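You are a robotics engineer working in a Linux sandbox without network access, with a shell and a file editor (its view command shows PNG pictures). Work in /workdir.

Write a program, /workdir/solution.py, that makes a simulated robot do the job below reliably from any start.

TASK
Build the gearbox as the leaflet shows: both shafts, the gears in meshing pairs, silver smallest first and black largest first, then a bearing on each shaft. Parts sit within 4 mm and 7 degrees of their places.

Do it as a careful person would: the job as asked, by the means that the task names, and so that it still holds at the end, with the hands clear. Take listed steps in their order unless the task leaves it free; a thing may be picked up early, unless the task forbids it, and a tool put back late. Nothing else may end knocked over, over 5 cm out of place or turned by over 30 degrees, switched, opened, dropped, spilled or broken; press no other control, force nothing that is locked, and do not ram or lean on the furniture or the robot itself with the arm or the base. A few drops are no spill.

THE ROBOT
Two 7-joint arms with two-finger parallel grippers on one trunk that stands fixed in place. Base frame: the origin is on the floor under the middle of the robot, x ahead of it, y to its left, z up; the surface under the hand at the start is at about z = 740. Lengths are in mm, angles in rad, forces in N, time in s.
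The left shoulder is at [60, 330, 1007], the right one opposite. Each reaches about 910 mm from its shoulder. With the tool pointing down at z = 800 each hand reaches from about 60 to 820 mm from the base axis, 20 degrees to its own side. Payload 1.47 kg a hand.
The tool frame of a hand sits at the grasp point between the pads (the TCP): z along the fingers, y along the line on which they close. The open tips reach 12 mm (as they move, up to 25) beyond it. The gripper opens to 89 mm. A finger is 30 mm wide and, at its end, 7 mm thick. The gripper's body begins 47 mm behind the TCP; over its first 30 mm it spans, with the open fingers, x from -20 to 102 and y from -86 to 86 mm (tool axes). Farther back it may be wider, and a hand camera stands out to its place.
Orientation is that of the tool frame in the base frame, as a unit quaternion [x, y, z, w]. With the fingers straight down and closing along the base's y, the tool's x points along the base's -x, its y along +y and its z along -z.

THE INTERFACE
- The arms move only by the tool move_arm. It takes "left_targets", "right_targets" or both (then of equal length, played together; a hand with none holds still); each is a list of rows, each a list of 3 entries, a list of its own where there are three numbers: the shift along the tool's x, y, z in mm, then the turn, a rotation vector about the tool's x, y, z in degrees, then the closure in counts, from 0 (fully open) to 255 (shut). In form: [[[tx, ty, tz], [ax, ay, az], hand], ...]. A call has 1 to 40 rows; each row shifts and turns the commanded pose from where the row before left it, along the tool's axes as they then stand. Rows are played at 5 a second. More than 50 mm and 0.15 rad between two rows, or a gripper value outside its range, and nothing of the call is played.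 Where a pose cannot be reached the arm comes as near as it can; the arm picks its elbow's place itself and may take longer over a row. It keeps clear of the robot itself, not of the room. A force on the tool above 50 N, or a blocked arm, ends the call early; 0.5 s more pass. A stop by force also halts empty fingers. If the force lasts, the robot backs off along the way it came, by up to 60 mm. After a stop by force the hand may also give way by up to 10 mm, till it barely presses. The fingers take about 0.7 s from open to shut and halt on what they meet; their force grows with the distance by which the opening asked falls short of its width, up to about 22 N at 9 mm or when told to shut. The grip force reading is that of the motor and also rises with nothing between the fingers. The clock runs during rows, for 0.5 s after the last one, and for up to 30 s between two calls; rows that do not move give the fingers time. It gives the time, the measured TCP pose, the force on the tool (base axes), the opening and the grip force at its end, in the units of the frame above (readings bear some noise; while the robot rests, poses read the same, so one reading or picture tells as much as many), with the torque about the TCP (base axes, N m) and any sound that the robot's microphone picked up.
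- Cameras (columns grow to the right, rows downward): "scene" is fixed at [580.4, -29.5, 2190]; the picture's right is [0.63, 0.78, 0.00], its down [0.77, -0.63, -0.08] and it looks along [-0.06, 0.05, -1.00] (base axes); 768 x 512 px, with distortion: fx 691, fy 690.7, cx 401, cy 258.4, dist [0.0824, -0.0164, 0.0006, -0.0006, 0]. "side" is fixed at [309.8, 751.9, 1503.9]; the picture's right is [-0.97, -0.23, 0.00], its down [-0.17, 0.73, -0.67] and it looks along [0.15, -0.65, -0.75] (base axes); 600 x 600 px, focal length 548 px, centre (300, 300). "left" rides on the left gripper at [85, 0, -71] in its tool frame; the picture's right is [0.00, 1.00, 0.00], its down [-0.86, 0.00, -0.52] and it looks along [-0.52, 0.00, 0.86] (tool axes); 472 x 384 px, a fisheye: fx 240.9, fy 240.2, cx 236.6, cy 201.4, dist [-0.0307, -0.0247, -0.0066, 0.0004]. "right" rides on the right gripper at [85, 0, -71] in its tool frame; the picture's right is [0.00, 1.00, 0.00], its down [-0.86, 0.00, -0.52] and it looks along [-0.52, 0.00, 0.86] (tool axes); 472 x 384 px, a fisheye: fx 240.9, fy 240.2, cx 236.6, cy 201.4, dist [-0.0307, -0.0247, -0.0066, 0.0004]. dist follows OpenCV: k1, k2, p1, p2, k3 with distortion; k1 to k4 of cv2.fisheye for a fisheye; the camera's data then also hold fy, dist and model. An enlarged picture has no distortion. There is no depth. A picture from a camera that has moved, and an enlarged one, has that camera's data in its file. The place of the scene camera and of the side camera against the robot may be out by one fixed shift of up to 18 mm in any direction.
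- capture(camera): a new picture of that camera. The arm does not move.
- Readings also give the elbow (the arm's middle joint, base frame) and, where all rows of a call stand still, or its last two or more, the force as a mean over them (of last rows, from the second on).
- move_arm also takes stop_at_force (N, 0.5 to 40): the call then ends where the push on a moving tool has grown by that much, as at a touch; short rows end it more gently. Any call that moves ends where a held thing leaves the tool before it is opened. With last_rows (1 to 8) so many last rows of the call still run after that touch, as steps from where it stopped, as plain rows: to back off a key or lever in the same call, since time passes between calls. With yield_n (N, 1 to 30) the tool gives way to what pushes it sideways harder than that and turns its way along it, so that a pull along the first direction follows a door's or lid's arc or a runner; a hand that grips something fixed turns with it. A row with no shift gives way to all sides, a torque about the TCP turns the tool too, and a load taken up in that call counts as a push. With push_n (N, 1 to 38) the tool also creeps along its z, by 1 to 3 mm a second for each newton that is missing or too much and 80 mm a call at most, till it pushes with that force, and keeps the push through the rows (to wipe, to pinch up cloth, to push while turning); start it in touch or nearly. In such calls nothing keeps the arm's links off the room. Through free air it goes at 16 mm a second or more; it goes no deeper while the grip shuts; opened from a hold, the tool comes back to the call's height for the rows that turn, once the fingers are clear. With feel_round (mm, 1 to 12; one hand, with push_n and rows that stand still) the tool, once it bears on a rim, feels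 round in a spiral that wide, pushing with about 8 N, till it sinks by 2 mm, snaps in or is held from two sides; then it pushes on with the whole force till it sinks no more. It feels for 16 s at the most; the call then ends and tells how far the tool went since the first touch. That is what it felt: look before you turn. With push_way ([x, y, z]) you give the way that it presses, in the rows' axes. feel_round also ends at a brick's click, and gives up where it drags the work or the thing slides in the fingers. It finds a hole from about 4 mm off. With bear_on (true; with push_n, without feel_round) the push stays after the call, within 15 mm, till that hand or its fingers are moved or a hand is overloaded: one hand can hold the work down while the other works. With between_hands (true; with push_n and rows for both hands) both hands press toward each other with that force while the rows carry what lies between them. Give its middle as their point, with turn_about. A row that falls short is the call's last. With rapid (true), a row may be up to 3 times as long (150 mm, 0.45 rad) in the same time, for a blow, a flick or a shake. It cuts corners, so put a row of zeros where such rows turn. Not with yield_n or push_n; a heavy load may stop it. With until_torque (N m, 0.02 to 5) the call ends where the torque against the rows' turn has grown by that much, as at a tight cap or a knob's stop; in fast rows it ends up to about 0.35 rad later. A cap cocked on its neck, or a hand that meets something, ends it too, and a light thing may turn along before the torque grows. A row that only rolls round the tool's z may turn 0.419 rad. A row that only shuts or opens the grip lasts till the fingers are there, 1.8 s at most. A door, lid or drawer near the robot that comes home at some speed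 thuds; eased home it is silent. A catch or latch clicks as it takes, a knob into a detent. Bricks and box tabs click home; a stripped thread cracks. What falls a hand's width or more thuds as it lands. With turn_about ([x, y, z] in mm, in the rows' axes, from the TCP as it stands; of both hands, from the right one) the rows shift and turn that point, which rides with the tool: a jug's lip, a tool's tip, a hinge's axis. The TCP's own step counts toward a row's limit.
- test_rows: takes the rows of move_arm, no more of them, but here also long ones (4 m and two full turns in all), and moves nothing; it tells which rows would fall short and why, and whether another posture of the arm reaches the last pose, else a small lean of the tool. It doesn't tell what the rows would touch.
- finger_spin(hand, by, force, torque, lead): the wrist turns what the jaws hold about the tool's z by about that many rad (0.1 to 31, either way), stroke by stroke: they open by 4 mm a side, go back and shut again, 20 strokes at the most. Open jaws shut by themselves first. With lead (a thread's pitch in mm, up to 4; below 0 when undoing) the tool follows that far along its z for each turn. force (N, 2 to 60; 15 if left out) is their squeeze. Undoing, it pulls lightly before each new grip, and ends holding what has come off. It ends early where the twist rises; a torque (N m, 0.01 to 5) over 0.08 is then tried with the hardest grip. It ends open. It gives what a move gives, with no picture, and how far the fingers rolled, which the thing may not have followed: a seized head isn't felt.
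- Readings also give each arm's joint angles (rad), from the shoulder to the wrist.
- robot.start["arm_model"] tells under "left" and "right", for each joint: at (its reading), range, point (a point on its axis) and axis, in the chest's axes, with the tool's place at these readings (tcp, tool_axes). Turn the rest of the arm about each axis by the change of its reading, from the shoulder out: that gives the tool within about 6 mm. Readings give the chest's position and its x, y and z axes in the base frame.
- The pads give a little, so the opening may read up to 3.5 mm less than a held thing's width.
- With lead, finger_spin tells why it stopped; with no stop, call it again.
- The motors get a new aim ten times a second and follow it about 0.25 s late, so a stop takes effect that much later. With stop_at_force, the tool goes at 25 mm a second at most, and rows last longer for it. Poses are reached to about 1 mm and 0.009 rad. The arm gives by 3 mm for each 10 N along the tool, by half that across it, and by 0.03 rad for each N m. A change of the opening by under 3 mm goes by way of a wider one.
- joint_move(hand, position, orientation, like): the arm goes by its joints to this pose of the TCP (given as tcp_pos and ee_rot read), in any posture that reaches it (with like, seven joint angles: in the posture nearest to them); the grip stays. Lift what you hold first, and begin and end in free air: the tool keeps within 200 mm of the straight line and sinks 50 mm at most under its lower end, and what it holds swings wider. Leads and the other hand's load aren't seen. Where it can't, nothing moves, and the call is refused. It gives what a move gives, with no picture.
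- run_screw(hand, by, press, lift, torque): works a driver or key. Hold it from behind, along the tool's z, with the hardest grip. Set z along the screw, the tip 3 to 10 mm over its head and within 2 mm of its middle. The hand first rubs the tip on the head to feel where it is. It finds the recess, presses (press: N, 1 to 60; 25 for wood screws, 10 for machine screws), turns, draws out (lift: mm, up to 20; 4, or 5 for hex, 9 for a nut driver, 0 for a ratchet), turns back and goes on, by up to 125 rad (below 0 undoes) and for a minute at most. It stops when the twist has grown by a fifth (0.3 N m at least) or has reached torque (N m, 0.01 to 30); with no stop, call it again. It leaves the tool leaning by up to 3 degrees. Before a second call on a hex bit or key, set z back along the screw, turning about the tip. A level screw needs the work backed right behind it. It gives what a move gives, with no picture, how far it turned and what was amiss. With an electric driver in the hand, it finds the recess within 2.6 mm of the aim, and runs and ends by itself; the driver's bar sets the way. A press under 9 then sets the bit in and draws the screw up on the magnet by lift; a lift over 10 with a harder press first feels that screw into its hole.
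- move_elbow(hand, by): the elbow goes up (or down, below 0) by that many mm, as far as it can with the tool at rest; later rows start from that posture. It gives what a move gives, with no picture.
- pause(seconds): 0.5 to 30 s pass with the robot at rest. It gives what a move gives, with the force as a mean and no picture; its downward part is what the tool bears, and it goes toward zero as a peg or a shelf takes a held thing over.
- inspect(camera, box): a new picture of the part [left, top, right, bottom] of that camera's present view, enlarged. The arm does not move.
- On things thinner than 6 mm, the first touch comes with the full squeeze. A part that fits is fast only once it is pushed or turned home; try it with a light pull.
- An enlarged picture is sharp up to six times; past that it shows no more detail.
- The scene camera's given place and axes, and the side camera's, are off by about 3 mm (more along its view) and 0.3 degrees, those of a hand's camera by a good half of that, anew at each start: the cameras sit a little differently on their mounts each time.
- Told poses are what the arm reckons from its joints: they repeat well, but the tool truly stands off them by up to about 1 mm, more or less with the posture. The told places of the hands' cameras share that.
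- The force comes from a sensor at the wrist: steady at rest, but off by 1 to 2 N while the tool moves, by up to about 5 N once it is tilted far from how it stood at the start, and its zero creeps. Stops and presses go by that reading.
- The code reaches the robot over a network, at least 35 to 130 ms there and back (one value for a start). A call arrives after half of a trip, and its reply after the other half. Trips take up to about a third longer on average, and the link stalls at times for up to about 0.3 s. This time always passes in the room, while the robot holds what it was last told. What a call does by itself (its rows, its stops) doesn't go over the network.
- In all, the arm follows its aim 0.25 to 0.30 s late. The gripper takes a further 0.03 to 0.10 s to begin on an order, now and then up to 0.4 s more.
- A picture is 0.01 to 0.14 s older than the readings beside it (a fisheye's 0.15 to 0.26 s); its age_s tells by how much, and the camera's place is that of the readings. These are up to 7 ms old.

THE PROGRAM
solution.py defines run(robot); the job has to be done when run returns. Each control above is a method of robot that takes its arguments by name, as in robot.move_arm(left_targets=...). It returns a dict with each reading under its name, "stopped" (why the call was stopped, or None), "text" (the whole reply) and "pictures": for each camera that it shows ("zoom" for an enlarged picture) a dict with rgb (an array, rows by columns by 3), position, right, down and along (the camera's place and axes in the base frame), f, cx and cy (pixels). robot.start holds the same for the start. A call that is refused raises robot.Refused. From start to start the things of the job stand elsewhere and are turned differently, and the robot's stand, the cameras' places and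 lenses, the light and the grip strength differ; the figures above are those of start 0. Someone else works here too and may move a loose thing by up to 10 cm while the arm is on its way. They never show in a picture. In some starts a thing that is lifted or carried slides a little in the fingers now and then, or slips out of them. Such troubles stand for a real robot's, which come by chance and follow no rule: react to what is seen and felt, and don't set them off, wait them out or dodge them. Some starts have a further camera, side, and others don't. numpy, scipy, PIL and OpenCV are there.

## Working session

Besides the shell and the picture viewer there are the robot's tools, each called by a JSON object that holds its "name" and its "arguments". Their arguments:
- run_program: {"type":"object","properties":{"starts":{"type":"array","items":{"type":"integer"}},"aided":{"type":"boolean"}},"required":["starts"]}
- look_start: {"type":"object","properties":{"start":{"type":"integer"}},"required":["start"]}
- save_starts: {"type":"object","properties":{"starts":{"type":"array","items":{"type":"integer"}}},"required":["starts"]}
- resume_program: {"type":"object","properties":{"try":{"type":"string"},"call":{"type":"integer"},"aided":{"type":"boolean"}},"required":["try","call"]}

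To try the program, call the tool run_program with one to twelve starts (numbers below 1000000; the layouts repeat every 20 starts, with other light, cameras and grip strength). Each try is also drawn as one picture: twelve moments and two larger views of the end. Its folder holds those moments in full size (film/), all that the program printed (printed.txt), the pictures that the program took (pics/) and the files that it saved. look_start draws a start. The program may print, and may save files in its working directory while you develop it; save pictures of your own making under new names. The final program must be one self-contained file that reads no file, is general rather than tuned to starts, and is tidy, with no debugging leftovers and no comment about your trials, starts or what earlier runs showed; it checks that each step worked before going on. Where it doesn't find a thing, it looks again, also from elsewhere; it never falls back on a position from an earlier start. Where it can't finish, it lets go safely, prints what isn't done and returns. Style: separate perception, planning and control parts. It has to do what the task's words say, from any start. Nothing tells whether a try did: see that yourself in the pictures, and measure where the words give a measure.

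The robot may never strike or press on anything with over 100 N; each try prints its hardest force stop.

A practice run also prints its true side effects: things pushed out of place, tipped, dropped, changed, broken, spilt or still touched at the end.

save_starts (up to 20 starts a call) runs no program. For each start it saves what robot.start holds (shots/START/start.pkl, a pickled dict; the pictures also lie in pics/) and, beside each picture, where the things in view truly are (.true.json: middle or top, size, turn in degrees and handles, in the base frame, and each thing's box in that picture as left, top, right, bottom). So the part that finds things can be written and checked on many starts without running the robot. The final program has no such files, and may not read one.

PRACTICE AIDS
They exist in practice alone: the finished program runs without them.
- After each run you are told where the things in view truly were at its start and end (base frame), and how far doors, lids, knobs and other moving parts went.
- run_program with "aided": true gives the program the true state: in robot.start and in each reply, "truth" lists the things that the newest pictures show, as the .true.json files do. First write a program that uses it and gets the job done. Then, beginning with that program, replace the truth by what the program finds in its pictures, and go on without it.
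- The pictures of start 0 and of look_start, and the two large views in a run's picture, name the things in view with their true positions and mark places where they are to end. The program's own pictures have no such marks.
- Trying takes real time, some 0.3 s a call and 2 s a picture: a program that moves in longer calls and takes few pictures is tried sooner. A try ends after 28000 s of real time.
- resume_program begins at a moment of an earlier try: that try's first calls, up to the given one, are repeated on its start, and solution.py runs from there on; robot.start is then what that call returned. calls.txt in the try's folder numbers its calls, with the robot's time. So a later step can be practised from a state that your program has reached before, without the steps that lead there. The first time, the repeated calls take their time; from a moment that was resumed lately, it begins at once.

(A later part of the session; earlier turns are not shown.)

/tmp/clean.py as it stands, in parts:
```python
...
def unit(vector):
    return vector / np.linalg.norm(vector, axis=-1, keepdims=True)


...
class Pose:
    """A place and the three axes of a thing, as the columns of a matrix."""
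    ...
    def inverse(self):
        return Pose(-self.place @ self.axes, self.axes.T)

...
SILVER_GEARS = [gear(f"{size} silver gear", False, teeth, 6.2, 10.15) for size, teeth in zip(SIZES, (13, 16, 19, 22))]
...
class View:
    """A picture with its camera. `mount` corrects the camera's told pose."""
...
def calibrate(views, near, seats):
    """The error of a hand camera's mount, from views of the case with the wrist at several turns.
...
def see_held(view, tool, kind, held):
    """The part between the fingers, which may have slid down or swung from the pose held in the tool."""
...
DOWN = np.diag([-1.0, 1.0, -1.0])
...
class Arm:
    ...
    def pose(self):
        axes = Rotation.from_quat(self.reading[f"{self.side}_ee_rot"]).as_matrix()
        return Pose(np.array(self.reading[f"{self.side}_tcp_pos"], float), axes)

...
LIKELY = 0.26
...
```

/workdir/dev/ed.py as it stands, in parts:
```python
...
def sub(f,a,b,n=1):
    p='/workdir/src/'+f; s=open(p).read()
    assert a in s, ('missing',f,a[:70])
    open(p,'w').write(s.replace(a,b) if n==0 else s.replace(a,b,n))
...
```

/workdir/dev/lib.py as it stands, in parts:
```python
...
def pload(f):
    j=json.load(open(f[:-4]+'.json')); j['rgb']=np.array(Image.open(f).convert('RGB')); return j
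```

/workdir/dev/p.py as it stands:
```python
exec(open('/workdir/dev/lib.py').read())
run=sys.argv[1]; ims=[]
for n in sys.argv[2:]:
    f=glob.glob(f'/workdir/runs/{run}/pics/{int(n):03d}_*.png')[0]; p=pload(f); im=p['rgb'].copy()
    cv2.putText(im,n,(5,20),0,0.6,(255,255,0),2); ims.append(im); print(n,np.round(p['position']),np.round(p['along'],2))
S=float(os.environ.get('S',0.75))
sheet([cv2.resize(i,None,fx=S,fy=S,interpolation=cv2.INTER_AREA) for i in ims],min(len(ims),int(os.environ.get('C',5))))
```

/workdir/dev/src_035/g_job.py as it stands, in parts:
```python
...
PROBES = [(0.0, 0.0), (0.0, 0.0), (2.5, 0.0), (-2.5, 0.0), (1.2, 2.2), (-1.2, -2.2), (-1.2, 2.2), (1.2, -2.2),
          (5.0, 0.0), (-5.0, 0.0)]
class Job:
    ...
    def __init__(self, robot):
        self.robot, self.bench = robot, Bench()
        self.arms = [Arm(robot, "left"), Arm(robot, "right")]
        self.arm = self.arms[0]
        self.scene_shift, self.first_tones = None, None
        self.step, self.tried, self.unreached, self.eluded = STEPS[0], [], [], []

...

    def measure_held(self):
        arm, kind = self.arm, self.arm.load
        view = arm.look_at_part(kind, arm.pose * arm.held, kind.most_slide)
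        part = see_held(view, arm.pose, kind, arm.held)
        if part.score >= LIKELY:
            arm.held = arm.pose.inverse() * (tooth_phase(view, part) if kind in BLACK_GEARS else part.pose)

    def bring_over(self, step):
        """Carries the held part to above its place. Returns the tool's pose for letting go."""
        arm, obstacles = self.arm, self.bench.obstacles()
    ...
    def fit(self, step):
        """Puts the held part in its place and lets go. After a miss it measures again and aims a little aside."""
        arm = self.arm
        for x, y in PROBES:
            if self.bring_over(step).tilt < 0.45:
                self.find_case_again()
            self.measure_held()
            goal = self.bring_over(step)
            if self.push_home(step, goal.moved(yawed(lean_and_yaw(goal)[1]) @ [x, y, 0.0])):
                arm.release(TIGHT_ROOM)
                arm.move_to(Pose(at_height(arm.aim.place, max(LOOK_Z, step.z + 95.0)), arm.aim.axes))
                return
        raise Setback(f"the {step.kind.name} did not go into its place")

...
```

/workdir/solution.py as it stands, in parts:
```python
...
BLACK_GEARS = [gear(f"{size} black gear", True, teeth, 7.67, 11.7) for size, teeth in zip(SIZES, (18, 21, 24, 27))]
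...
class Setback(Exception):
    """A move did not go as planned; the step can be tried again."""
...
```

View /workdir/runs/036_start120/film.png

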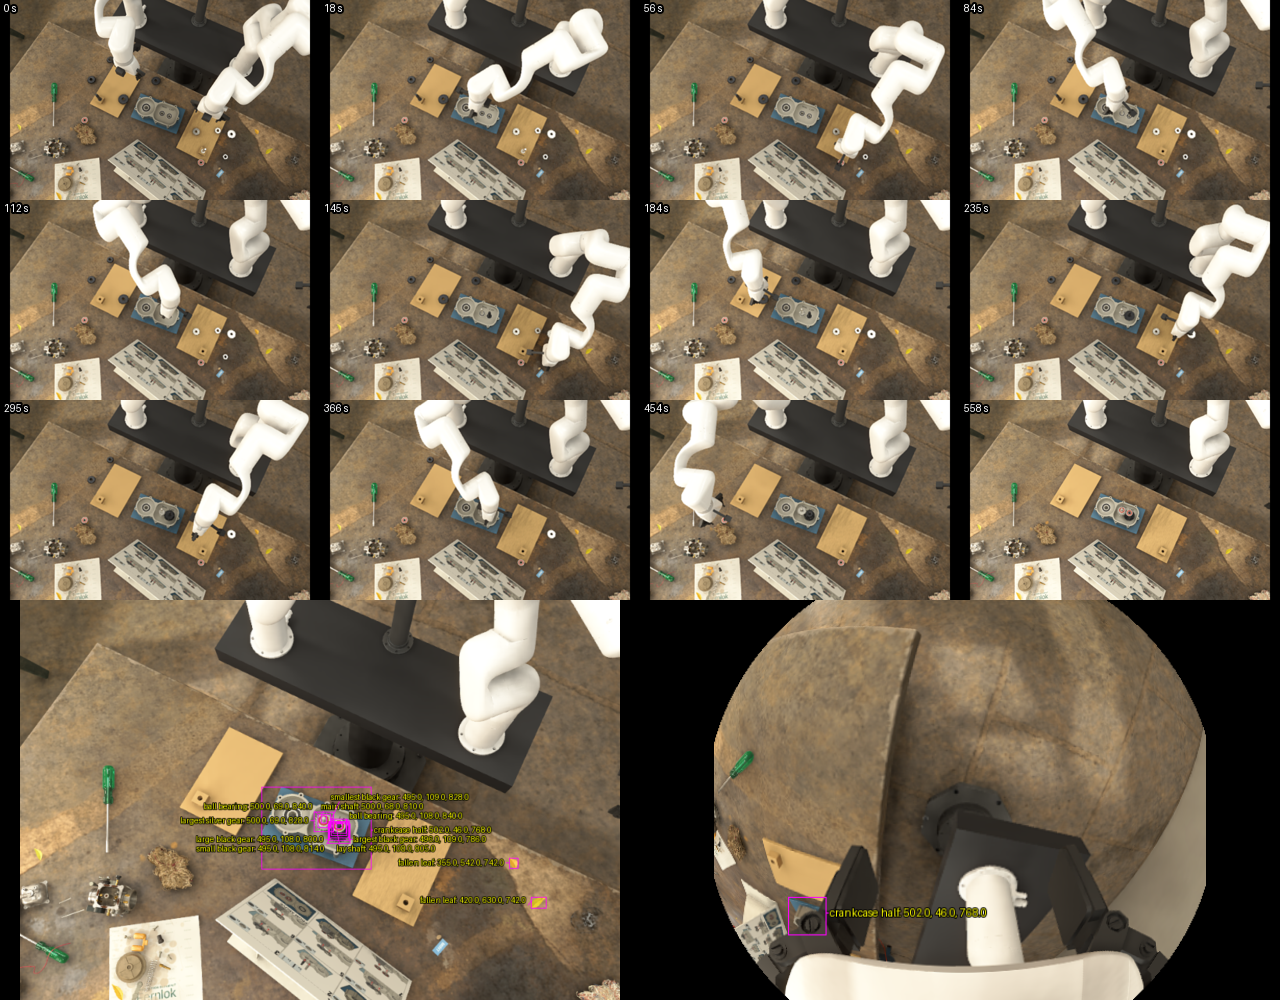

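```bash
cd /workdir; python3 - <<'E'
import glob,os,subprocess
fs=sorted(glob.glob('runs/036_start120/pics/*.png'))
names=[os.path.basename(f) for f in fs]
wide=[i for i,n in enumerate(names) if n.endswith(('left.png','right.png')) and i+1<len(names) and names[i+1].endswith('zoom.png') and int(n[:3])>0]
pick=[names[i+1][:3] for i in wide][1::2]
print(pick)
subprocess.run(['python3','dev/p.py','036_start120']+pick,env=dict(os.environ,C='4',S='0.6'))
E
```

```text
045 [524. -12. 978.] [-0.14  0.49 -0.86]
075 [ 578. -340.  992.] [ 0.    0.52 -0.86]
100 [496. 194. 976.] [ 0.   -0.52 -0.86]
132 [523. -14. 976.] [-0.13  0.5  -0.86]
163 [496. 194. 976.] [ 0.   -0.52 -0.85]
194 [500. -16. 976.] [ 0.    0.51 -0.86]
220 [497. 194. 975.] [-0.   -0.52 -0.86]
247 [521. -14. 979.] [-0.13  0.5  -0.86]
277 [476. 191. 979.] [ 0.13 -0.5  -0.86]
308 [521. -13. 994.] [-0.13  0.5  -0.86]
337 [496. 194. 993.] [-0.   -0.52 -0.86]
364 [ 522.  -13. 1006.] [-0.13  0.5  -0.86]
395 [ 496.  193. 1006.] [-0.   -0.52 -0.86]
['045', '075', '100', '132', '163', '194', '220', '247', '277', '308', '337', '364', '395']
```

View /tmp/m.png

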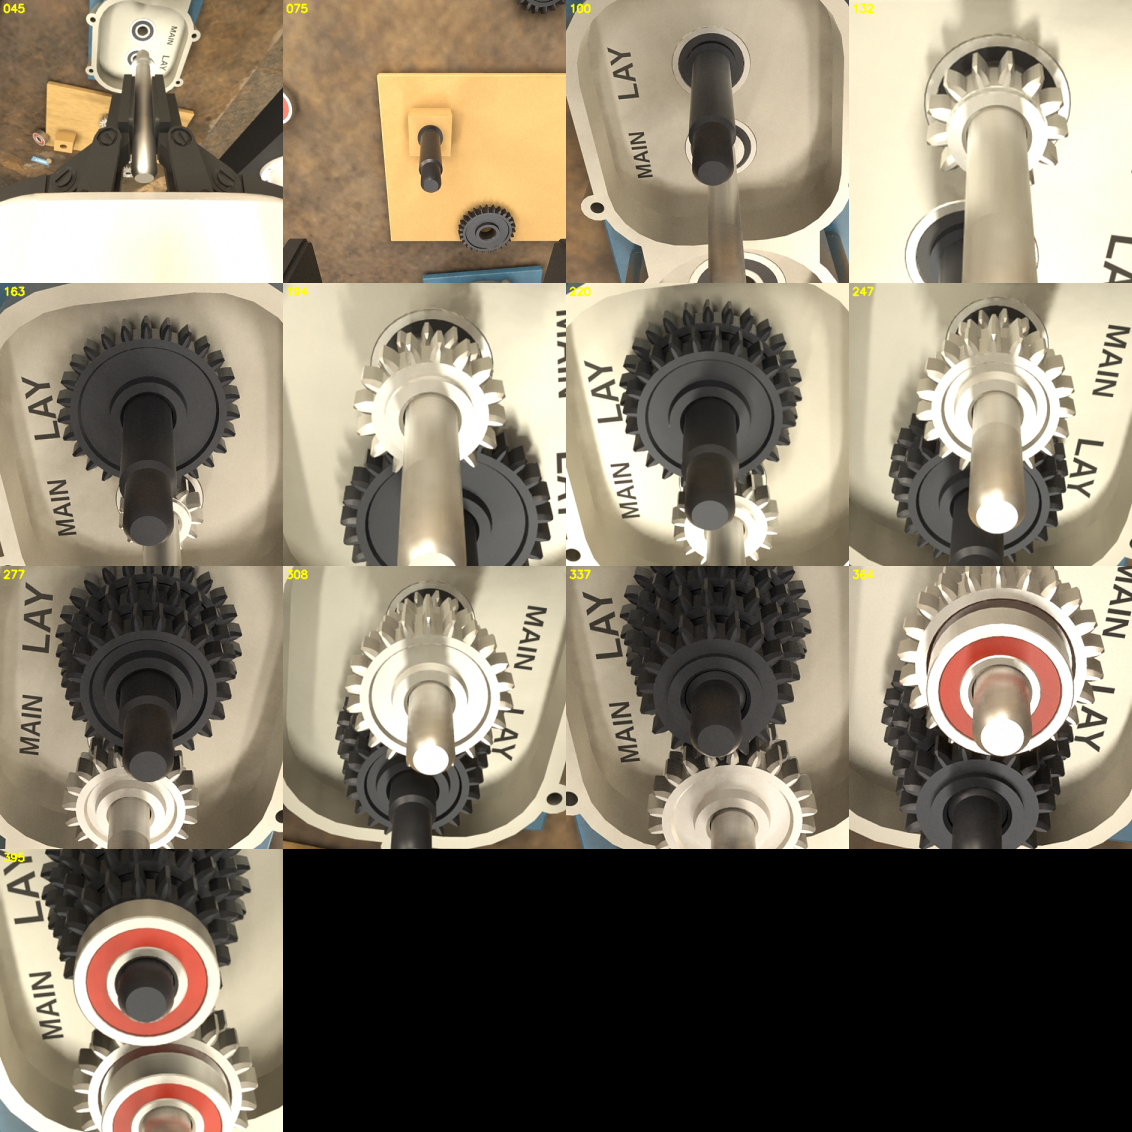

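{"name": "run_program", "arguments": {"starts": [123,124,125,126,127,128,130,131]}}

```text
start 123: the program ran to its end; ended at 538 s after 352 calls; force stops 0; side effects: none; picture: runs/037_start123/film.png
truly, at the start (base frame, mm): crankcase half middle [413.0, 58.0, 768.0], turned -93.0 degrees; main shaft middle [478.0, 337.0, 805.0], turned -90.0 degrees; smallest silver gear middle [318.0, 395.0, 747.0], turned 143.0 degrees; small silver gear middle [277.0, 163.0, 747.0], turned -13.0 degrees; large silver gear middle [294.0, 17.0, 747.0], turned -98.0 degrees; largest silver gear middle [324.0, 316.0, 756.0], turned -174.0 degrees; ball bearing middle [538.0, -21.0, 745.0], turned -24.0 degrees; lay shaft middle [474.0, -229.0, 800.0], turned -87.0 degrees; largest black gear middle [336.0, -225.0, 756.0], turned 146.0 degrees; large black gear middle [441.0, -368.0, 747.0], turned 107.0 degrees; small black gear middle [284.0, -98.0, 752.0], turned 13.0 degrees; smallest black gear middle [326.0, -331.0, 747.0], turned -172.0 degrees; ball bearing middle [616.0, -339.0, 745.0], turned 55.0 degrees; gearbox leaflet middle [688.0, 191.0, 873.0], turned -94.0 degrees; lay shaft board middle [384.0, -191.0, 755.0], turned -87.0 degrees; main shaft board middle [390.0, 295.0, 755.0], turned -90.0 degrees
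truly, at the end (base frame, mm): crankcase half middle [413.0, 58.0, 768.0], turned -93.0 degrees; main shaft middle [412.0, 36.0, 810.0], turned -99.0 degrees; smallest silver gear middle [412.0, 36.0, 786.0], turned 143.0 degrees; small silver gear middle [412.0, 37.0, 800.0], turned -27.0 degrees; large silver gear middle [412.0, 37.0, 814.0], turned -177.0 degrees; largest silver gear middle [412.0, 37.0, 828.0], turned -174.0 degrees; ball bearing middle [410.0, -4.0, 840.0], turned 17.0 degrees; lay shaft middle [410.0, -4.0, 805.0], turned -94.0 degrees; largest black gear middle [410.0, -4.0, 786.0], turned 154.0 degrees; large black gear middle [410.0, -4.0, 800.0], turned 111.0 degrees; small black gear middle [410.0, -4.0, 814.0], turned -170.0 degrees; smallest black gear middle [410.0, -4.0, 828.0], turned -163.0 degrees; ball bearing middle [412.0, 36.0, 840.0], turned -136.0 degrees; fallen leaf middle [255.0, 542.0, 742.0], turned -125.0 degrees; fallen leaf middle [320.0, 630.0, 742.0], turned 153.0 degrees
truly, parts that move: choke knob slides from 0 (shut) to 13 (open) mm: 0 at the start, 0 to 0 on the way, 0 at the end; idle screw turns from 0 (shut) to 540 (open) degrees: 180 at the start, 180 to 180 on the way, 180 at the end; throttle lever turns from 0 (shut) to 75 (open) degrees: -0 at the start, -0 to -0 on the way, -0 at the end
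The gearbox is built.

start 124: the program ran to its end; ended at 538 s after 342 calls; force stops 0; side effects: none; picture: runs/037_start124/film.png
truly, at the start (base frame, mm): crankcase half middle [463.0, -21.0, 768.0], turned -89.0 degrees; main shaft middle [528.0, 311.0, 805.0], turned -77.0 degrees; smallest silver gear middle [325.0, -14.0, 747.0], turned -132.0 degrees; small silver gear middle [469.0, 233.0, 756.0], turned -165.0 degrees; large silver gear middle [340.0, 73.0, 747.0], turned -26.0 degrees; largest silver gear middle [341.0, 303.0, 756.0], turned -21.0 degrees; ball bearing middle [597.0, -61.0, 745.0], turned -59.0 degrees; lay shaft middle [528.0, -307.0, 800.0], turned -90.0 degrees; largest black gear middle [320.0, -92.0, 747.0], turned -157.0 degrees; large black gear middle [301.0, -211.0, 753.0], turned 31.0 degrees; small black gear middle [427.0, -203.0, 756.0], turned 46.0 degrees; smallest black gear middle [336.0, -325.0, 756.0], turned -74.0 degrees; ball bearing middle [681.0, -133.0, 745.0], turned -165.0 degrees; oily cotton waste middle [717.0, -284.0, 756.0]; lay shaft board middle [440.0, -265.0, 755.0], turned -90.0 degrees; choke knob middle [798.0, -368.0, 793.0], slid to 0.0 (shut 0.0, open 13.0)
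truly, at the end (base frame, mm): crankcase half middle [463.0, -21.0, 768.0], turned -89.0 degrees; main shaft middle [463.0, -43.0, 810.0], turned -82.0 degrees; smallest silver gear middle [464.0, -42.0, 786.0], turned 43.0 degrees; small silver gear middle [463.0, -42.0, 800.0], turned 167.0 degrees; large silver gear middle [463.0, -42.0, 814.0], turned 59.0 degrees; largest silver gear middle [463.0, -43.0, 828.0], turned 65.0 degrees; ball bearing middle [464.0, -43.0, 840.0], turned -141.0 degrees; lay shaft middle [464.0, -83.0, 805.0], turned -87.0 degrees; largest black gear middle [464.0, -82.0, 786.0], turned 73.0 degrees; large black gear middle [464.0, -83.0, 800.0], turned -58.0 degrees; small black gear middle [464.0, -83.0, 814.0], turned -120.0 degrees; smallest black gear middle [464.0, -83.0, 828.0], turned 154.0 degrees; ball bearing middle [464.0, -82.0, 840.0], turned -166.0 degrees; fallen leaf middle [305.0, 492.0, 742.0], turned -125.0 degrees; fallen leaf middle [370.0, 580.0, 742.0], turned 153.0 degrees
truly, parts that move: choke knob slides from 0 (shut) to 13 (open) mm: 0 at the start, 0 to 0 on the way, 0 at the end
The gearbox is built.

start 125: the program ran to its end; ended at 595 s after 383 calls; force stops 0; side effects: none; picture: runs/037_start125/film.png
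truly, at the start (base frame, mm): crankcase half middle [410.0, -10.0, 768.0], turned -90.0 degrees; main shaft middle [478.0, 287.0, 805.0], turned -90.0 degrees; smallest silver gear middle [391.0, 273.0, 756.0], turned -151.0 degrees; small silver gear middle [378.0, 379.0, 747.0], turned -67.0 degrees; large silver gear middle [250.0, 98.0, 747.0], turned 3.0 degrees; largest silver gear middle [282.0, 344.0, 751.0], turned 81.0 degrees; ball bearing middle [554.0, 109.0, 745.0], turned 15.0 degrees; lay shaft middle [472.0, -297.0, 800.0], turned -91.0 degrees; largest black gear middle [400.0, -301.0, 756.0], turned -101.0 degrees; large black gear middle [291.0, -43.0, 747.0], turned 33.0 degrees; small black gear middle [412.0, -410.0, 747.0], turned -61.0 degrees; smallest black gear middle [233.0, -303.0, 747.0], turned -65.0 degrees; ball bearing middle [581.0, -178.0, 745.0], turned 166.0 degrees; lay shaft board middle [385.0, -254.0, 755.0], turned -91.0 degrees; main shaft board middle [390.0, 245.0, 755.0], turned -90.0 degrees; pebble middle [512.0, 397.0, 742.0], turned -40.0 degrees
truly, at the end (base frame, mm): crankcase half middle [410.0, -10.0, 768.0], turned -90.0 degrees; main shaft middle [410.0, -32.0, 810.0], turned -24.0 degrees; smallest silver gear middle [410.0, -32.0, 786.0], turned -151.0 degrees; small silver gear middle [410.0, -32.0, 800.0], turned -90.0 degrees; large silver gear middle [410.0, -32.0, 814.0], turned -177.0 degrees; largest silver gear middle [410.0, -32.0, 828.0], turned 80.0 degrees; ball bearing middle [410.0, -72.0, 840.0], turned 105.0 degrees; lay shaft middle [410.0, -72.0, 805.0], turned -176.0 degrees; largest black gear middle [410.0, -72.0, 786.0], turned -48.0 degrees; large black gear middle [410.0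, -72.0, 800.0], turned 112.0 degrees; small black gear middle [410.0, -73.0, 814.0], turned -46.0 degrees; smallest black gear middle [410.0, -72.0, 828.0], turned 32.0 degrees; ball bearing middle [410.0, -32.0, 840.0], turned 147.0 degrees; fallen leaf middle [320.0, 580.0, 742.0], turned 153.0 degrees; fallen leaf middle [255.0, 492.0, 742.0], turned -125.0 degrees
truly, parts that move: choke knob slides from 0 (shut) to 13 (open) mm: 0 at the start, 0 to 0 on the way, 0 at the end
ball bearing on the lay seat: the fingers closed to 0 mm, not on the ball bearing
The gearbox is built.

start 126: the program ran to its end; ended at 605 s after 388 calls; force stops 0; side effects: none; picture: runs/037_start126/film.png
truly, at the start (base frame, mm): crankcase half middle [425.0, -50.0, 768.0], turned -94.0 degrees; main shaft middle [478.0, 237.0, 805.0], turned -90.0 degrees; smallest silver gear middle [261.0, -34.0, 747.0], turned -175.0 degrees; small silver gear middle [438.0, 334.0, 747.0], turned -88.0 degrees; large silver gear middle [280.0, 99.0, 752.0], turned -131.0 degrees; largest silver gear middle [286.0, 323.0, 747.0], turned 177.0 degrees; ball bearing middle [533.0, 137.0, 750.0], turned 98.0 degrees; lay shaft middle [472.0, -364.0, 800.0], turned -93.0 degrees; largest black gear middle [396.0, -416.0, 751.0], turned 50.0 degrees; large black gear middle [271.0, -134.0, 747.0], turned -53.0 degrees; small black gear middle [309.0, -236.0, 756.0], turned -135.0 degrees; smallest black gear middle [280.0, -426.0, 747.0], turned 138.0 degrees; ball bearing middle [489.0, -241.0, 754.0], turned -26.0 degrees; main shaft board middle [390.0, 195.0, 755.0], turned -90.0 degrees; lay shaft board middle [387.0, -317.0, 755.0], turned -93.0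 degrees; gearbox leaflet middle [701.0, 96.0, 873.0], turned -98.0 degrees
truly, at the end (base frame, mm): crankcase half middle [425.0, -50.0, 768.0], turned -94.0 degrees; main shaft middle [423.0, -71.0, 810.0], turned -28.0 degrees; smallest silver gear middle [424.0, -72.0, 786.0], turned -20.0 degrees; small silver gear middle [423.0, -72.0, 800.0], turned -92.0 degrees; large silver gear middle [423.0, -71.0, 814.0], turned -131.0 degrees; largest silver gear middle [423.0, -71.0, 828.0], turned 157.0 degrees; ball bearing middle [420.0, -112.0, 840.0], turned 175.0 degrees; lay shaft middle [421.0, -112.0, 805.0], turned -178.0 degrees; largest black gear middle [421.0, -112.0, 786.0], turned -129.0 degrees; large black gear middle [420.0, -112.0, 800.0], turned -43.0 degrees; small black gear middle [420.0, -112.0, 814.0], turned 163.0 degrees; smallest black gear middle [421.0, -112.0, 828.0], turned 150.0 degrees; ball bearing middle [423.0, -72.0, 840.0], turned 70.0 degrees; fallen leaf middle [320.0, 530.0, 742.0], turned 153.0 degrees; fallen leaf middle [255.0, 442.0, 742.0], turned -125.0 degrees
truly, parts that move: choke knob slides from 0 (shut) to 13 (open) mm: 0 at the start, 0 to 0 on the way, 0 at the end
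The gearbox is built.

start 127: the program ran to its end; ended at 627 s after 389 calls; force stops 0; side effects: none; picture: runs/037_start127/film.png
truly, at the start (base frame, mm): crankcase half middle [397.0, -54.0, 768.0], turned 20.0 degrees; main shaft middle [478.0, 237.0, 805.0], turned -90.0 degrees; smallest silver gear middle [243.0, 153.0, 747.0], turned -83.0 degrees; small silver gear middle [281.0, 355.0, 747.0], turned -167.0 degrees; large silver gear middle [380.0, 286.0, 754.0], turned -50.0 degrees; largest silver gear middle [411.0, 370.0, 747.0], turned -43.0 degrees; ball bearing middle [519.0, 157.0, 754.0], turned -141.0 degrees; lay shaft middle [478.0, -357.0, 800.0], turned -90.0 degrees; largest black gear middle [390.0, -300.0, 756.0], turned 113.0 degrees; large black gear middle [272.0, -255.0, 756.0], turned -22.0 degrees; small black gear middle [400.0, -436.0, 747.0], turned 93.0 degrees; smallest black gear middle [323.0, -427.0, 747.0], turned -5.0 degrees; ball bearing middle [529.0, -202.0, 745.0], turned -111.0 degrees; main shaft board middle [390.0, 195.0, 755.0], turned -90.0 degrees; lay shaft board middle [390.0, -315.0, 755.0], turned -90.0 degrees; pebble middle [512.0, 347.0, 742.0], turned -40.0 degrees
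truly, at the end (base frame, mm): crankcase half middle [397.0, -54.0, 768.0], turned 20.0 degrees; main shaft middle [418.0, -46.0, 810.0], turned 13.0 degrees; smallest silver gear middle [418.0, -46.0, 786.0], turned 136.0 degrees; small silver gear middle [418.0, -46.0, 800.0], turned 86.0 degrees; large silver gear middle [418.0, -46.0, 814.0], turned -103.0 degrees; largest silver gear middle [418.0, -46.0, 828.0], turned -102.0 degrees; ball bearing middle [456.0, -32.0, 840.0], turned 57.0 degrees; lay shaft middle [456.0, -32.0, 805.0], turned 15.0 degrees; largest black gear middle [456.0, -32.0, 786.0], turned 124.0 degrees; large black gear middle [455.0, -32.0, 800.0], turned -76.0 degrees; small black gear middle [456.0, -32.0, 814.0], turned 47.0 degrees; smallest black gear middle [456.0, -33.0, 828.0], turned -80.0 degrees; ball bearing middle [418.0, -46.0, 840.0], turned -168.0 degrees; fallen leaf middle [320.0, 530.0, 742.0], turned 153.0 degrees; fallen leaf middle [255.0, 442.0, 742.0], turned -125.0 degrees
The gearbox is built.

start 128: the program ran to its end; ended at 670 s after 448 calls; force stops 0; side effects: none; picture: runs/037_start128/film.png
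truly, at the start (base frame, mm): crankcase half middle [436.0, -174.0, 768.0], turned -100.0 degrees; main shaft middle [528.0, 137.0, 805.0], turned -90.0 degrees; smallest silver gear middle [293.0, -20.0, 747.0], turned -29.0 degrees; small silver gear middle [419.0, 2.0, 753.0], turned -115.0 degrees; large silver gear middle [339.0, 266.0, 747.0], turned 90.0 degrees; largest silver gear middle [498.0, 13.0, 756.0], turned -156.0 degrees; ball bearing middle [566.0, 5.0, 751.0], turned 145.0 degrees; lay shaft middle [528.0, -457.0, 800.0], turned -90.0 degrees; largest black gear middle [417.0, -596.0, 747.0], turned 56.0 degrees; large black gear middle [385.0, -491.0, 756.0], turned 52.0 degrees; small black gear middle [473.0, -467.0, 756.0], turned 93.0 degrees; smallest black gear middle [305.0, -541.0, 747.0], turned -158.0 degrees; ball bearing middle [581.0, -497.0, 750.0], turned -20.0 degrees; main shaft board middle [440.0, 95.0, 755.0], turned -90.0 degrees; gearbox leaflet middle [752.0, -32.0, 873.0], turned -85.0 degrees; lay shaft board middle [440.0, -415.0, 755.0], turned -90.0 degrees
truly, at the end (base frame, mm): crankcase half middle [436.0, -174.0, 768.0], turned -100.0 degrees; main shaft middle [432.0, -195.0, 810.0], turned -34.0 degrees; smallest silver gear middle [432.0, -195.0, 786.0], turned 145.0 degrees; small silver gear middle [432.0, -195.0, 800.0], turned -110.0 degrees; large silver gear middle [432.0, -195.0, 814.0], turned 13.0 degrees; largest silver gear middle [432.0, -195.0, 828.0], turned -13.0 degrees; ball bearing middle [425.0, -235.0, 840.0], turned -51.0 degrees; lay shaft middle [425.0, -235.0, 805.0], turned 120.0 degrees; largest black gear middle [426.0, -235.0, 786.0], turned -4.0 degrees; large black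 gear middle [425.0, -235.0, 800.0], turned -146.0 degrees; small black gear middle [425.0, -235.0, 814.0], turned 140.0 degrees; smallest black gear middle [425.0, -235.0, 828.0], turned -18.0 degrees; ball bearing middle [432.0, -195.0, 840.0], turned 55.0 degrees; fallen leaf middle [370.0, 430.0, 742.0], turned 153.0 degrees; fallen leaf middle [305.0, 342.0, 742.0], turned -125.0 degrees; lay shaft board middle [440.0, -415.0, 755.0], turned -90.0 degrees
truly, parts that move: choke knob slides from 0 (shut) to 13 (open) mm: 0 at the start, 0 to 0 on the way, 0 at the end
smallest silver gear on the main seat: the smallest silver gear did not go into its place
large silver gear on the main seat: the large silver gear slipped out of the fingers
The gearbox is built.

start 130: the program ran to its end; ended at 588 s after 367 calls; force stops 0; side effects: none; picture: runs/037_start130/film.png
truly, at the start (base frame, mm): crankcase half middle [362.0, -87.0, 768.0], turned 33.0 degrees; main shaft middle [478.0, 187.0, 805.0], turned -90.0 degrees; smallest silver gear middle [326.0, 216.0, 756.0], turned 41.0 degrees; small silver gear middle [235.0, 129.0, 747.0], turned -11.0 degrees; large silver gear middle [446.0, 245.0, 750.0], turned -153.0 degrees; largest silver gear middle [469.0, 109.0, 756.0], turned -82.0 degrees; ball bearing middle [549.0, 15.0, 745.0], turned -127.0 degrees; lay shaft middle [478.0, -407.0, 800.0], turned -90.0 degrees; largest black gear middle [306.0, -391.0, 756.0], turned 76.0 degrees; large black gear middle [325.0, -542.0, 747.0], turned 109.0 degrees; small black gear middle [400.0, -270.0, 753.0], turned 129.0 degrees; smallest black gear middle [310.0, -309.0, 756.0], turned 43.0 degrees; ball bearing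 middle [562.0, -275.0, 745.0], turned -40.0 degrees; main shaft board middle [390.0, 145.0, 755.0], turned -90.0 degrees; gearbox leaflet middle [693.0, 26.0, 873.0], turned -90.0 degrees; lay shaft board middle [390.0, -365.0, 755.0], turned -90.0 degrees
truly, at the end (base frame, mm): crankcase half middle [362.0, -87.0, 768.0], turned 33.0 degrees; main shaft middle [381.0, -75.0, 810.0], turned 43.0 degrees; smallest silver gear middle [381.0, -75.0, 786.0], turned -9.0 degrees; small silver gear middle [381.0, -75.0, 800.0], turned -146.0 degrees; large silver gear middle [380.0, -75.0, 814.0], turned 166.0 degrees; largest silver gear middle [380.0, -75.0, 828.0], turned -135.0 degrees; ball bearing middle [381.0, -75.0, 840.0], turned -105.0 degrees; lay shaft middle [414.0, -54.0, 805.0], turned -123.0 degrees; largest black gear middle [414.0, -54.0, 786.0], turned 40.0 degrees; large black gear middle [414.0, -53.0, 800.0], turned 100.0 degrees; small black gear middle [414.0, -54.0, 814.0], turned -106.0 degrees; smallest black gear middle [414.0, -54.0, 828.0], turned -12.0 degrees; ball bearing middle [414.0, -54.0, 840.0], turned -92.0 degrees; fallen leaf middle [320.0, 480.0, 742.0], turned 153.0 degrees; fallen leaf middle [255.0, 392.0, 742.0], turned -125.0 degrees; lay shaft board middle [390.0, -365.0, 755.0], turned -90.0 degrees
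truly, parts that move: choke knob slides from 0 (shut) to 13 (open) mm: 0 at the start, 0 to 0 on the way, 0 at the end
The gearbox is built.

start 131: the program ran to its end; ended at 604 s after 367 calls; force stops 0; side effects: none; picture: runs/037_start131/film.png
truly, at the start (base frame, mm): crankcase half middle [569.0, -148.0, 768.0], turned -81.0 degrees; main shaft middle [578.0, 137.0, 805.0], turned -90.0 degrees; smallest silver gear middle [526.0, 273.0, 747.0], turned -90.0 degrees; small silver gear middle [466.0, 185.0, 754.0], turned 123.0 degrees; large silver gear middle [423.0, -208.0, 747.0], turned 7.0 degrees; largest silver gear middle [382.0, 131.0, 756.0], turned -128.0 degrees; ball bearing middle [628.0, 108.0, 751.0], turned -42.0 degrees; lay shaft middle [583.0, -449.0, 800.0], turned -94.0 degrees; largest black gear middle [407.0, -340.0, 756.0], turned -44.0 degrees; large black gear middle [366.0, -118.0, 747.0], turned -23.0 degrees; small black gear middle [498.0, -551.0, 747.0], turned -172.0 degrees; smallest black gear middle [546.0, -401.0, 756.0], turned -1.0 degrees; ball bearing middle [584.0, -533.0, 745.0], turned -16.0 degrees; lay shaft board middle [498.0, -402.0, 755.0], turned -94.0 degrees; main shaft board middle [490.0, 95.0, 755.0], turned -90.0 degrees; oily cotton waste middle [767.0, -434.0, 756.0]
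truly, at the end (base frame, mm): crankcase half middle [569.0, -148.0, 768.0], turned -81.0 degrees; main shaft middle [572.0, -170.0, 810.0], turned 94.0 degrees; smallest silver gear middle [572.0, -170.0, 786.0], turned 108.0 degrees; small silver gear middle [572.0, -170.0, 800.0], turned 135.0 degrees; large silver gear middle [572.0, -170.0, 814.0], turned -157.0 degrees; largest silver gear middle [572.0, -170.0, 828.0], turned -114.0 degrees; ball bearing middle [578.0, -210.0, 840.0], turned 15.0 degrees; lay shaft middle [578.0, -210.0, 805.0], turned 106.0 degrees; largest black gear middle [578.0, -209.0, 786.0], turned -118.0 degrees; large black gear middle [578.0, -210.0, 800.0], turned 67.0 degrees; small black gear middle [578.0, -210.0, 814.0], turned 22.0 degrees; smallest black gear middle [578.0, -210.0, 828.0], turned 171.0 degrees; ball bearing middle [572.0, -170.0, 840.0], turned 165.0 degrees; fallen leaf middle [420.0, 430.0, 742.0], turned 153.0 degrees; fallen leaf middle [355.0, 342.0, 742.0], turned -125.0 degrees
truly, parts that move: choke knob slides from 0 (shut) to 13 (open) mm: 0 at the start, 0 to 0 on the way, 0 at the end
largest silver gear on the main seat: the fingers closed to 0 mm, not on the largest silver gear
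ball bearing on the main seat: the ball bearing slipped out of the fingers
The gearbox is built.
```

```bash
cd /workdir; ls runs/037_start128/pics | grep png | awk -F_ '$1>=100 && $1<=240' | tr '\n' ' '; echo; awk '$1>=75 && $1<=190 {printf "%s:%s:%s ", $1,$2,substr($4,1,4)}' runs/037_start128/calls.txt
```

```text
102_right.png 103_zoom.png 107_zoom.png 110_zoom.png 119_right.png 120_zoom.png 127_right.png 128_zoom.png 136_right.png 137_zoom.png 145_right.png 146_zoom.png 153_right.png 154_zoom.png 162_right.png 163_zoom.png 171_right.png 172_zoom.png 179_right.png 180_zoom.png 188_right.png 189_zoom.png 196_right.png 197_zoom.png 205_zoom.png 214_zoom.png 217_zoom.png 225_right.png 226_zoom.png 236_right.png 237_zoom.png 240_zoom.png 
75:119.1:capt 76:119.2:insp 77:119.6:test 78:121.0:move 79:124.0:move 80:127.2:move 81:128.2:move 82:129.8:move 83:130.0:test 84:131.4:move 85:131.4:capt 86:131.5:insp 87:131.8:test 88:134.2:move 89:134.3:insp 90:138.2:test 91:139.8:move 92:139.8:insp 93:142.6:test 94:146.6:move 95:147.6:move 96:149.0:move 97:149.2:test 98:154.8:move 99:154.8:capt 100:154.9:insp 101:155.1:test 102:156.6:move 103:157.7:move 104:159.9:move 105:160.0:test 106:161.4:move 107:161.5:capt 108:161.6:insp 109:161.8:test 110:163.2:move 111:164.2:move 112:166.5:move 113:166.5:test 114:167.9:move 115:168.0:capt 116:168.1:insp 117:168.3:test 118:169.7:move 119:170.9:move 120:173.2:move 121:173.3:test 122:174.7:move 123:174.8:capt 124:174.9:insp 125:175.1:test 126:176.5:move 127:177.7:move 128:179.1:move 129:179.2:test 130:180.6:move 131:180.6:capt 132:180.7:insp 133:180.9:test 134:182.3:move 135:183.5:move 136:185.8:move 137:185.9:test 138:187.3:move 139:187.4:capt 140:187.5:insp 141:187.7:test 142:189.1:move 143:190.4:move 144:192.0:move 145:192.1:test 146:193.5:move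 147:193.6:capt 148:193.6:insp 149:193.8:test 150:195.2:move 151:196.4:move 152:197.9:move 153:198.0:test 154:199.3:move 155:199.4:capt 156:199.5:insp 157:199.7:test 158:201.1:move 159:202.3:move 160:204.7:move 161:204.8:test 162:206.2:move 163:206.3:capt 164:206.4:insp 165:206.6:test 166:207.9:move 167:209.2:move 168:211.6:move 169:211.7:test 170:213.1:move 171:213.2:capt 172:213.2:insp 173:213.4:test 174:214.8:move 175:216.0:move 176:218.3:move 177:218.5:test 178:221.6:move 179:221.6:insp 180:221.8:test 181:224.4:move 182:226.9:move 183:227.9:move 184:229.9:move 185:230.1:test 186:231.5:move 187:231.6:insp 188:234.3:test 189:235.9:move 190:236.1:insp 
```

```bash
cd /workdir && C=4 S=0.62 python3 dev/p.py 037_start128 110 119 120 128 137 146 163 180 197 217 226 237
```

```text
110 [ 292. -105.  903.] [ 0.    0.52 -0.86]
119 [ 459. -116.  976.] [-0.16 -0.49 -0.86]
120 [ 459. -116.  976.] [-0.16 -0.49 -0.86]
128 [ 457. -115.  977.] [-0.16 -0.49 -0.86]
137 [ 458. -115.  976.] [-0.16 -0.49 -0.86]
146 [ 457. -116.  977.] [-0.15 -0.49 -0.86]
163 [ 458. -114.  977.] [-0.16 -0.49 -0.86]
180 [ 458. -114.  976.] [-0.16 -0.49 -0.86]
197 [ 457. -116.  976.] [-0.16 -0.49 -0.86]
217 [ 380. -307.  913.] [-0.1  -0.5  -0.86]
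226 [ 446. -113.  977.] [-0.08 -0.5  -0.86]
237 [ 454. -114.  976.] [-0.12 -0.5  -0.86]
```

View /tmp/m.png

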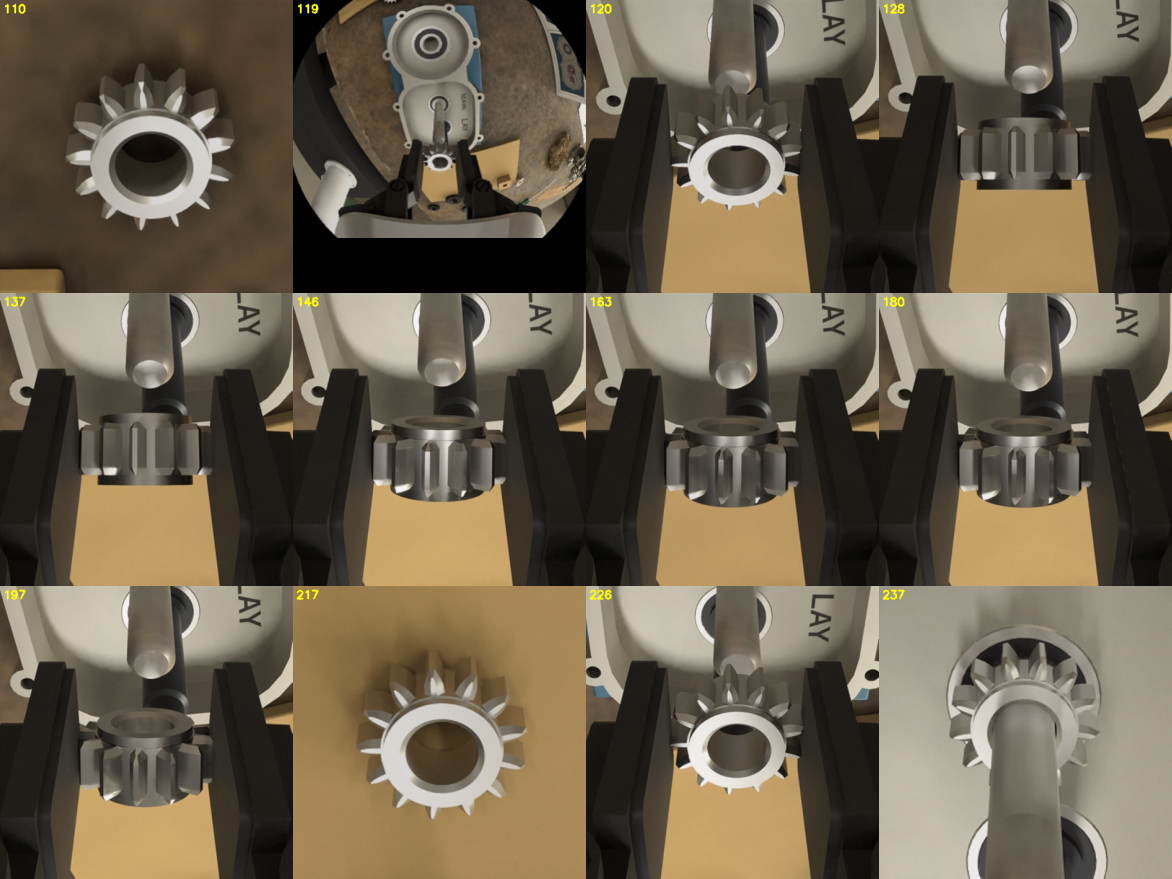

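```bash
cd /workdir && cat > /tmp/t3.py <<'E'
exec(open('/workdir/dev/lib.py').read())
R='/workdir/runs/037_start128/pics/'
rs=sorted(glob.glob(R+'*_right.png'))
mount,case=calibrate([View(pload(f)) for f in rs[1:4]],np.array([436.,-174.]),[1])
first=View(pload(rs[0])); print(pload(rs[0]).keys())
r=np.array([0,1,0.]); al=unit(np.array([-0.516,0,0.857])); cam=Pose(np.array([85.,0,-71]),np.column_stack([r,np.cross(al,r),al]))
kind=SILVER_GEARS[0]; held=None
for n in (120,128,137,146,154,163,172,180,189,197,226):
    p=pload(R+f'{n:03d}_zoom.png'); w=pload(R+f'{n-1:03d}_right.png')
    tool=View(w).camera*cam.inverse(); v=View(p,mount)
    if held is None or n==226:
        part=max([see_held(v,tool,kind,Pose(np.array([x,0,z]),DOWN)) for x in(-4,0,4) for z in (14,20)],key=lambda s:s.score)
    else: part=see_held(v,tool,kind,held)
    if part.score>=LIKELY: held=tool.inverse()*part.pose
    print(n,round(part.score,2),(tool.inverse()*part.pose).place,round(np.degrees(part.pose.tilt)))
E
python3 /tmp/t3.py; cat dev/shim.py | head -80
```

```text
dict_keys(['position', 'right', 'down', 'along', 'f', 'cx', 'cy', 'fy', 'dist', 'model', 'age_s', 'rgb'])
120 0.55 [-3.93  0.43 23.37] 0
128 0.09 [-3.69 -3.31 28.33] 1
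137 0.11 [-3.73 -3.26 27.6 ] 0
146 0.14 [-3.87  1.86 22.39] 1
154 0.1 [-3.8   3.11 22.09] 0
163 0.16 [-3.95  2.18 20.65] 0
172 0.17 [-3.93  2.16 20.56] 0
180 0.18 [-3.92  2.2  20.57] 1
189 0.15 [-4.03  2.08 19.31] 0
197 0.15 [-4.09  1.98 18.46] 0
226 0.62 [-4.36  0.34 23.96] 5


# ---- development log ----
import pickle as _pk, time as _tm
np.set_printoptions(precision=2, suppress=True, linewidth=200)
_log = open('log.txt', 'w')
_state = {'n': 0}
def _say(*a): print(*a, file=_log, flush=True)
def _fmt(x):
    if isinstance(x, Sighting): return '<%s %s tilt %.1f yaw %.1f sc %.2f>' % (x.kind.name if x.kind else None, x.pose.place, np.degrees(x.pose.tilt), np.degrees(x.pose.yaw), x.score)
    if isinstance(x, Pose): return '<%s tilt %.1f yaw %.1f>' % (x.place, np.degrees(x.tilt), np.degrees(x.yaw))
    if isinstance(x, (list, tuple)): return '[' + ', '.join(_fmt(y) for y in x) + ']'
    if isinstance(x, View): return 'view'
    return str(x)
def _wrap(owner, name, show):
    f = owner[name] if isinstance(owner, dict) else getattr(owner, name)
    def g(*a, **k):
        try: r = f(*a, **k)
        except Exception as e:
            _say('  !!', name, repr(e)); raise
        try:
            t = show(r, *a, **k)
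            if t: _say(' ', name, t)
        except Exception as e: _say('log error', name, repr(e))
        return r
    if isinstance(owner, dict): owner[name] = g
    else: setattr(owner, name, g)
def _armlog(r, a, poses, **k):
    d = a.reading; s = a.side; _state['n'] += 1
    return '%s t%.0f n%d %s err %s/%.1f j %s el %d F %s op %.1f %s' % (s[0], d['time'], len(poses), _fmt(poses[-1]), a.pose.place - poses[-1].place, np.degrees(np.linalg.norm(rotation_vector(a.pose.axes.T @ poses[-1].axes))), ' '.join('%.1f' % q for q in d[s + '_joint angles']), d[s + '_elbow'][2], np.round(d[s + '_ft_force']), a.opening, (d['stopped'] or '')[:130].replace('the force on the tool ', ''))
_wrap(Arm, 'play', _armlog)
_wrap(Arm, 'can_follow', lambda r, a, p: None if r else 'NO ' + _fmt(p[-1]) + a.robot.test_rows(**a.rows_through(p[::-1][::len(p) // MOST_ROWS + 1][::-1]))['text'][20:330])
_wrap(Arm, 'raise_elbow', lambda r, a: a.reading.get('text', '').startswith('move_elbow') and 'elbow' or None)
_wrap(Arm, 'choose', lambda r, a, o, *x, **k: ('%d options, best %.1f, took %.1f' % (len(o), min(c for c, _ in o), [c for c, p in o if p is r][0])) if len(x) > 1 else None)
def _keep(r, a, *rest):
    _state['p'] = _state.get('p', 0) + 1
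    pic = {k: v for k, v in r.picture.items()}
    _pk.dump((pic, a.mount and (a.mount.place, a.mount.axes), (a.pose.place, a.pose.axes), a.held and (a.held.place, a.held.axes)), open('v%03d.pkl' % _state['p'], 'wb'))
    return 'v%03d' % _state['p']
_wrap(Arm, 'look_at', _keep); _wrap(Arm, 'look_wide', _keep)
_wrap(Job, 'parts_on', lambda r, *a: _fmt(r))
_tri = []
_wrap(globals(), 'triangulate', lambda r, *a: _tri.append(r))
def _closely(r, j, k, p, *x):
    top = distinct(_tri)[:3]; del _tri[:]
    return '%s at %s -> %s  of %s' % (k.name, p, _fmt(r and r[0]), _fmt(top))
_wrap(Job, 'search_closely', _closely)
_wrap(globals(), 'find_changes', lambda r, *a: str([(np.round(p[:2]).tolist(), round(s, 2)) for p, s in r]))
_wrap(Job, 'survey', lambda r, j: 'case %s leaflet %s shift %s' % (_fmt(j.bench.case), _fmt(j.bench.leaflet), j.scene_shift))
_wrap(Job, 'calibrate_camera', lambda r, j: _fmt(j.arm.mount) + _fmt(j.bench.case))
_wrap(Job, 'examine', lambda r, j, l, k: None if r else 'nothing at ' + _fmt(l))
_wrap(Job, 'find', lambda r, *a: _fmt(r[0]))
_wrap(Job, 'approach', lambda r, *a: _fmt(r) + ' w %.0f+%.0f' % (r[0].width, r[0].room))
_wrap(Job, 'find_case_again', lambda r, j: _fmt(j.bench.case))
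_wrap(Job, 'measure_held', lambda r, j: _fmt(j.arm.held))
_wrap(Job, 'pick', lambda r, j, *a: _fmt(j.arm.held))
_wrap(Job, 'push_home', lambda r, *a: None if r else 'MISS')
_wrap(Job, 'set_down', lambda r, *a: 'done')
_wrap(Job, 'check', lambda r, j, s: 'FAILED' if s not in j.bench.built else 'OK %s %s off %s cpu %.0f' % (s, _fmt(j.bench.built[s]), j.bench.built[s].place - s.place_in(j.bench.case), _tm.process_time()) + ' mem %d' % (__import__('resource').getrusage(0).ru_maxrss // 1024))
for _n in ('see_held', 'see_fitted'): _wrap(globals(), _n, lambda r, *a: _fmt(r))
_wrap(Arm, 'unwind', lambda r, a: 't%.0f %s j %s el %d %s' % (a.reading['time'], _fmt(a.aim), ' '.join('%.1f' % q for q in a.reading[a.side + '_joint angles']), a.reading[a.side + '_elbow'][2], a.reading['text'][:100].replace('\n', ' ')))
_wrap(globals(), 'plan_shove', lambda r, *a: str(r))
_wrap(Job, 'shove', lambda r, *a: 'done')
```

```bash
cd /workdir && cp solution.py dev/solution_035.py && python3 - <<'E'
import sys; sys.path.insert(0,'dev')
from ed import *
sub('g_job.py','''    def measure_held(self):
        arm, kind''','''    def measure_held(self):
        """Measures how the part sits between the fingers. Returns whether it shows there about as it was gripped."""
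        arm, kind''')
sub('g_job.py','''if kind in BLACK_GEARS else part.pose)

    def bring_over''','''if kind in BLACK_GEARS else part.pose)
        return part.score >= LIKELY

    def bring_over''')
sub('g_job.py','''        arm = self.arm
        for x, y in PROBES:''','''        arm, shows = self.arm, False
        for x, y in PROBES:''')
sub('g_job.py','''            self.measure_held()
            goal =''','''            showed, shows = shows, self.measure_held()
            if showed and not shows:
                raise Setback(f"the {step.kind.name} has turned in the fingers")
            goal =''')
E
awk 'length>120{print FILENAME": "FNR}' src/*.py; dev/build.sh clean; python3 /tmp/unused.py; cp -r src dev/src_038; diff dev/solution_035.py solution.py; grep -n "open(\|pickle\|truth\|import " solution.py; grep -n "#" solution.py | grep -v "===="
```

```text
2171 solution.py
[]
resting_axis {'axis'}
shows_to {'eye', 'pose'}
face_toward {'way'}
state {'view'}
[]
undefined set()
2021a2022
>         """Measures how the part sits between the fingers. Returns whether it shows there about as it was gripped."""
2026a2028
>         return part.score >= LIKELY
2063c2065
<         arm = self.arm
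---
>         arm, shows = self.arm, False
2067c2069,2071
<             self.measure_held()
---
>             showed, shows = shows, self.measure_held()
>             if showed and not shows:
>                 raise Setback(f"the {step.kind.name} has turned in the fingers")
6:from contextlib import suppress
7:from dataclasses import dataclass, field, replace
8:from functools import cached_property
9:from itertools import compress
11:import cv2
12:import numpy as np
13:from scipy.ndimage import maximum_filter
14:from scipy.spatial.transform import Rotation
17:# The things
304:# Perception
962:# Planning
1479:# Control
1734:    # ---- The arms ----
1791:    # ---- Finding things ----
1947:    # ---- Handling ----
2119:    # ---- The steps ----
```

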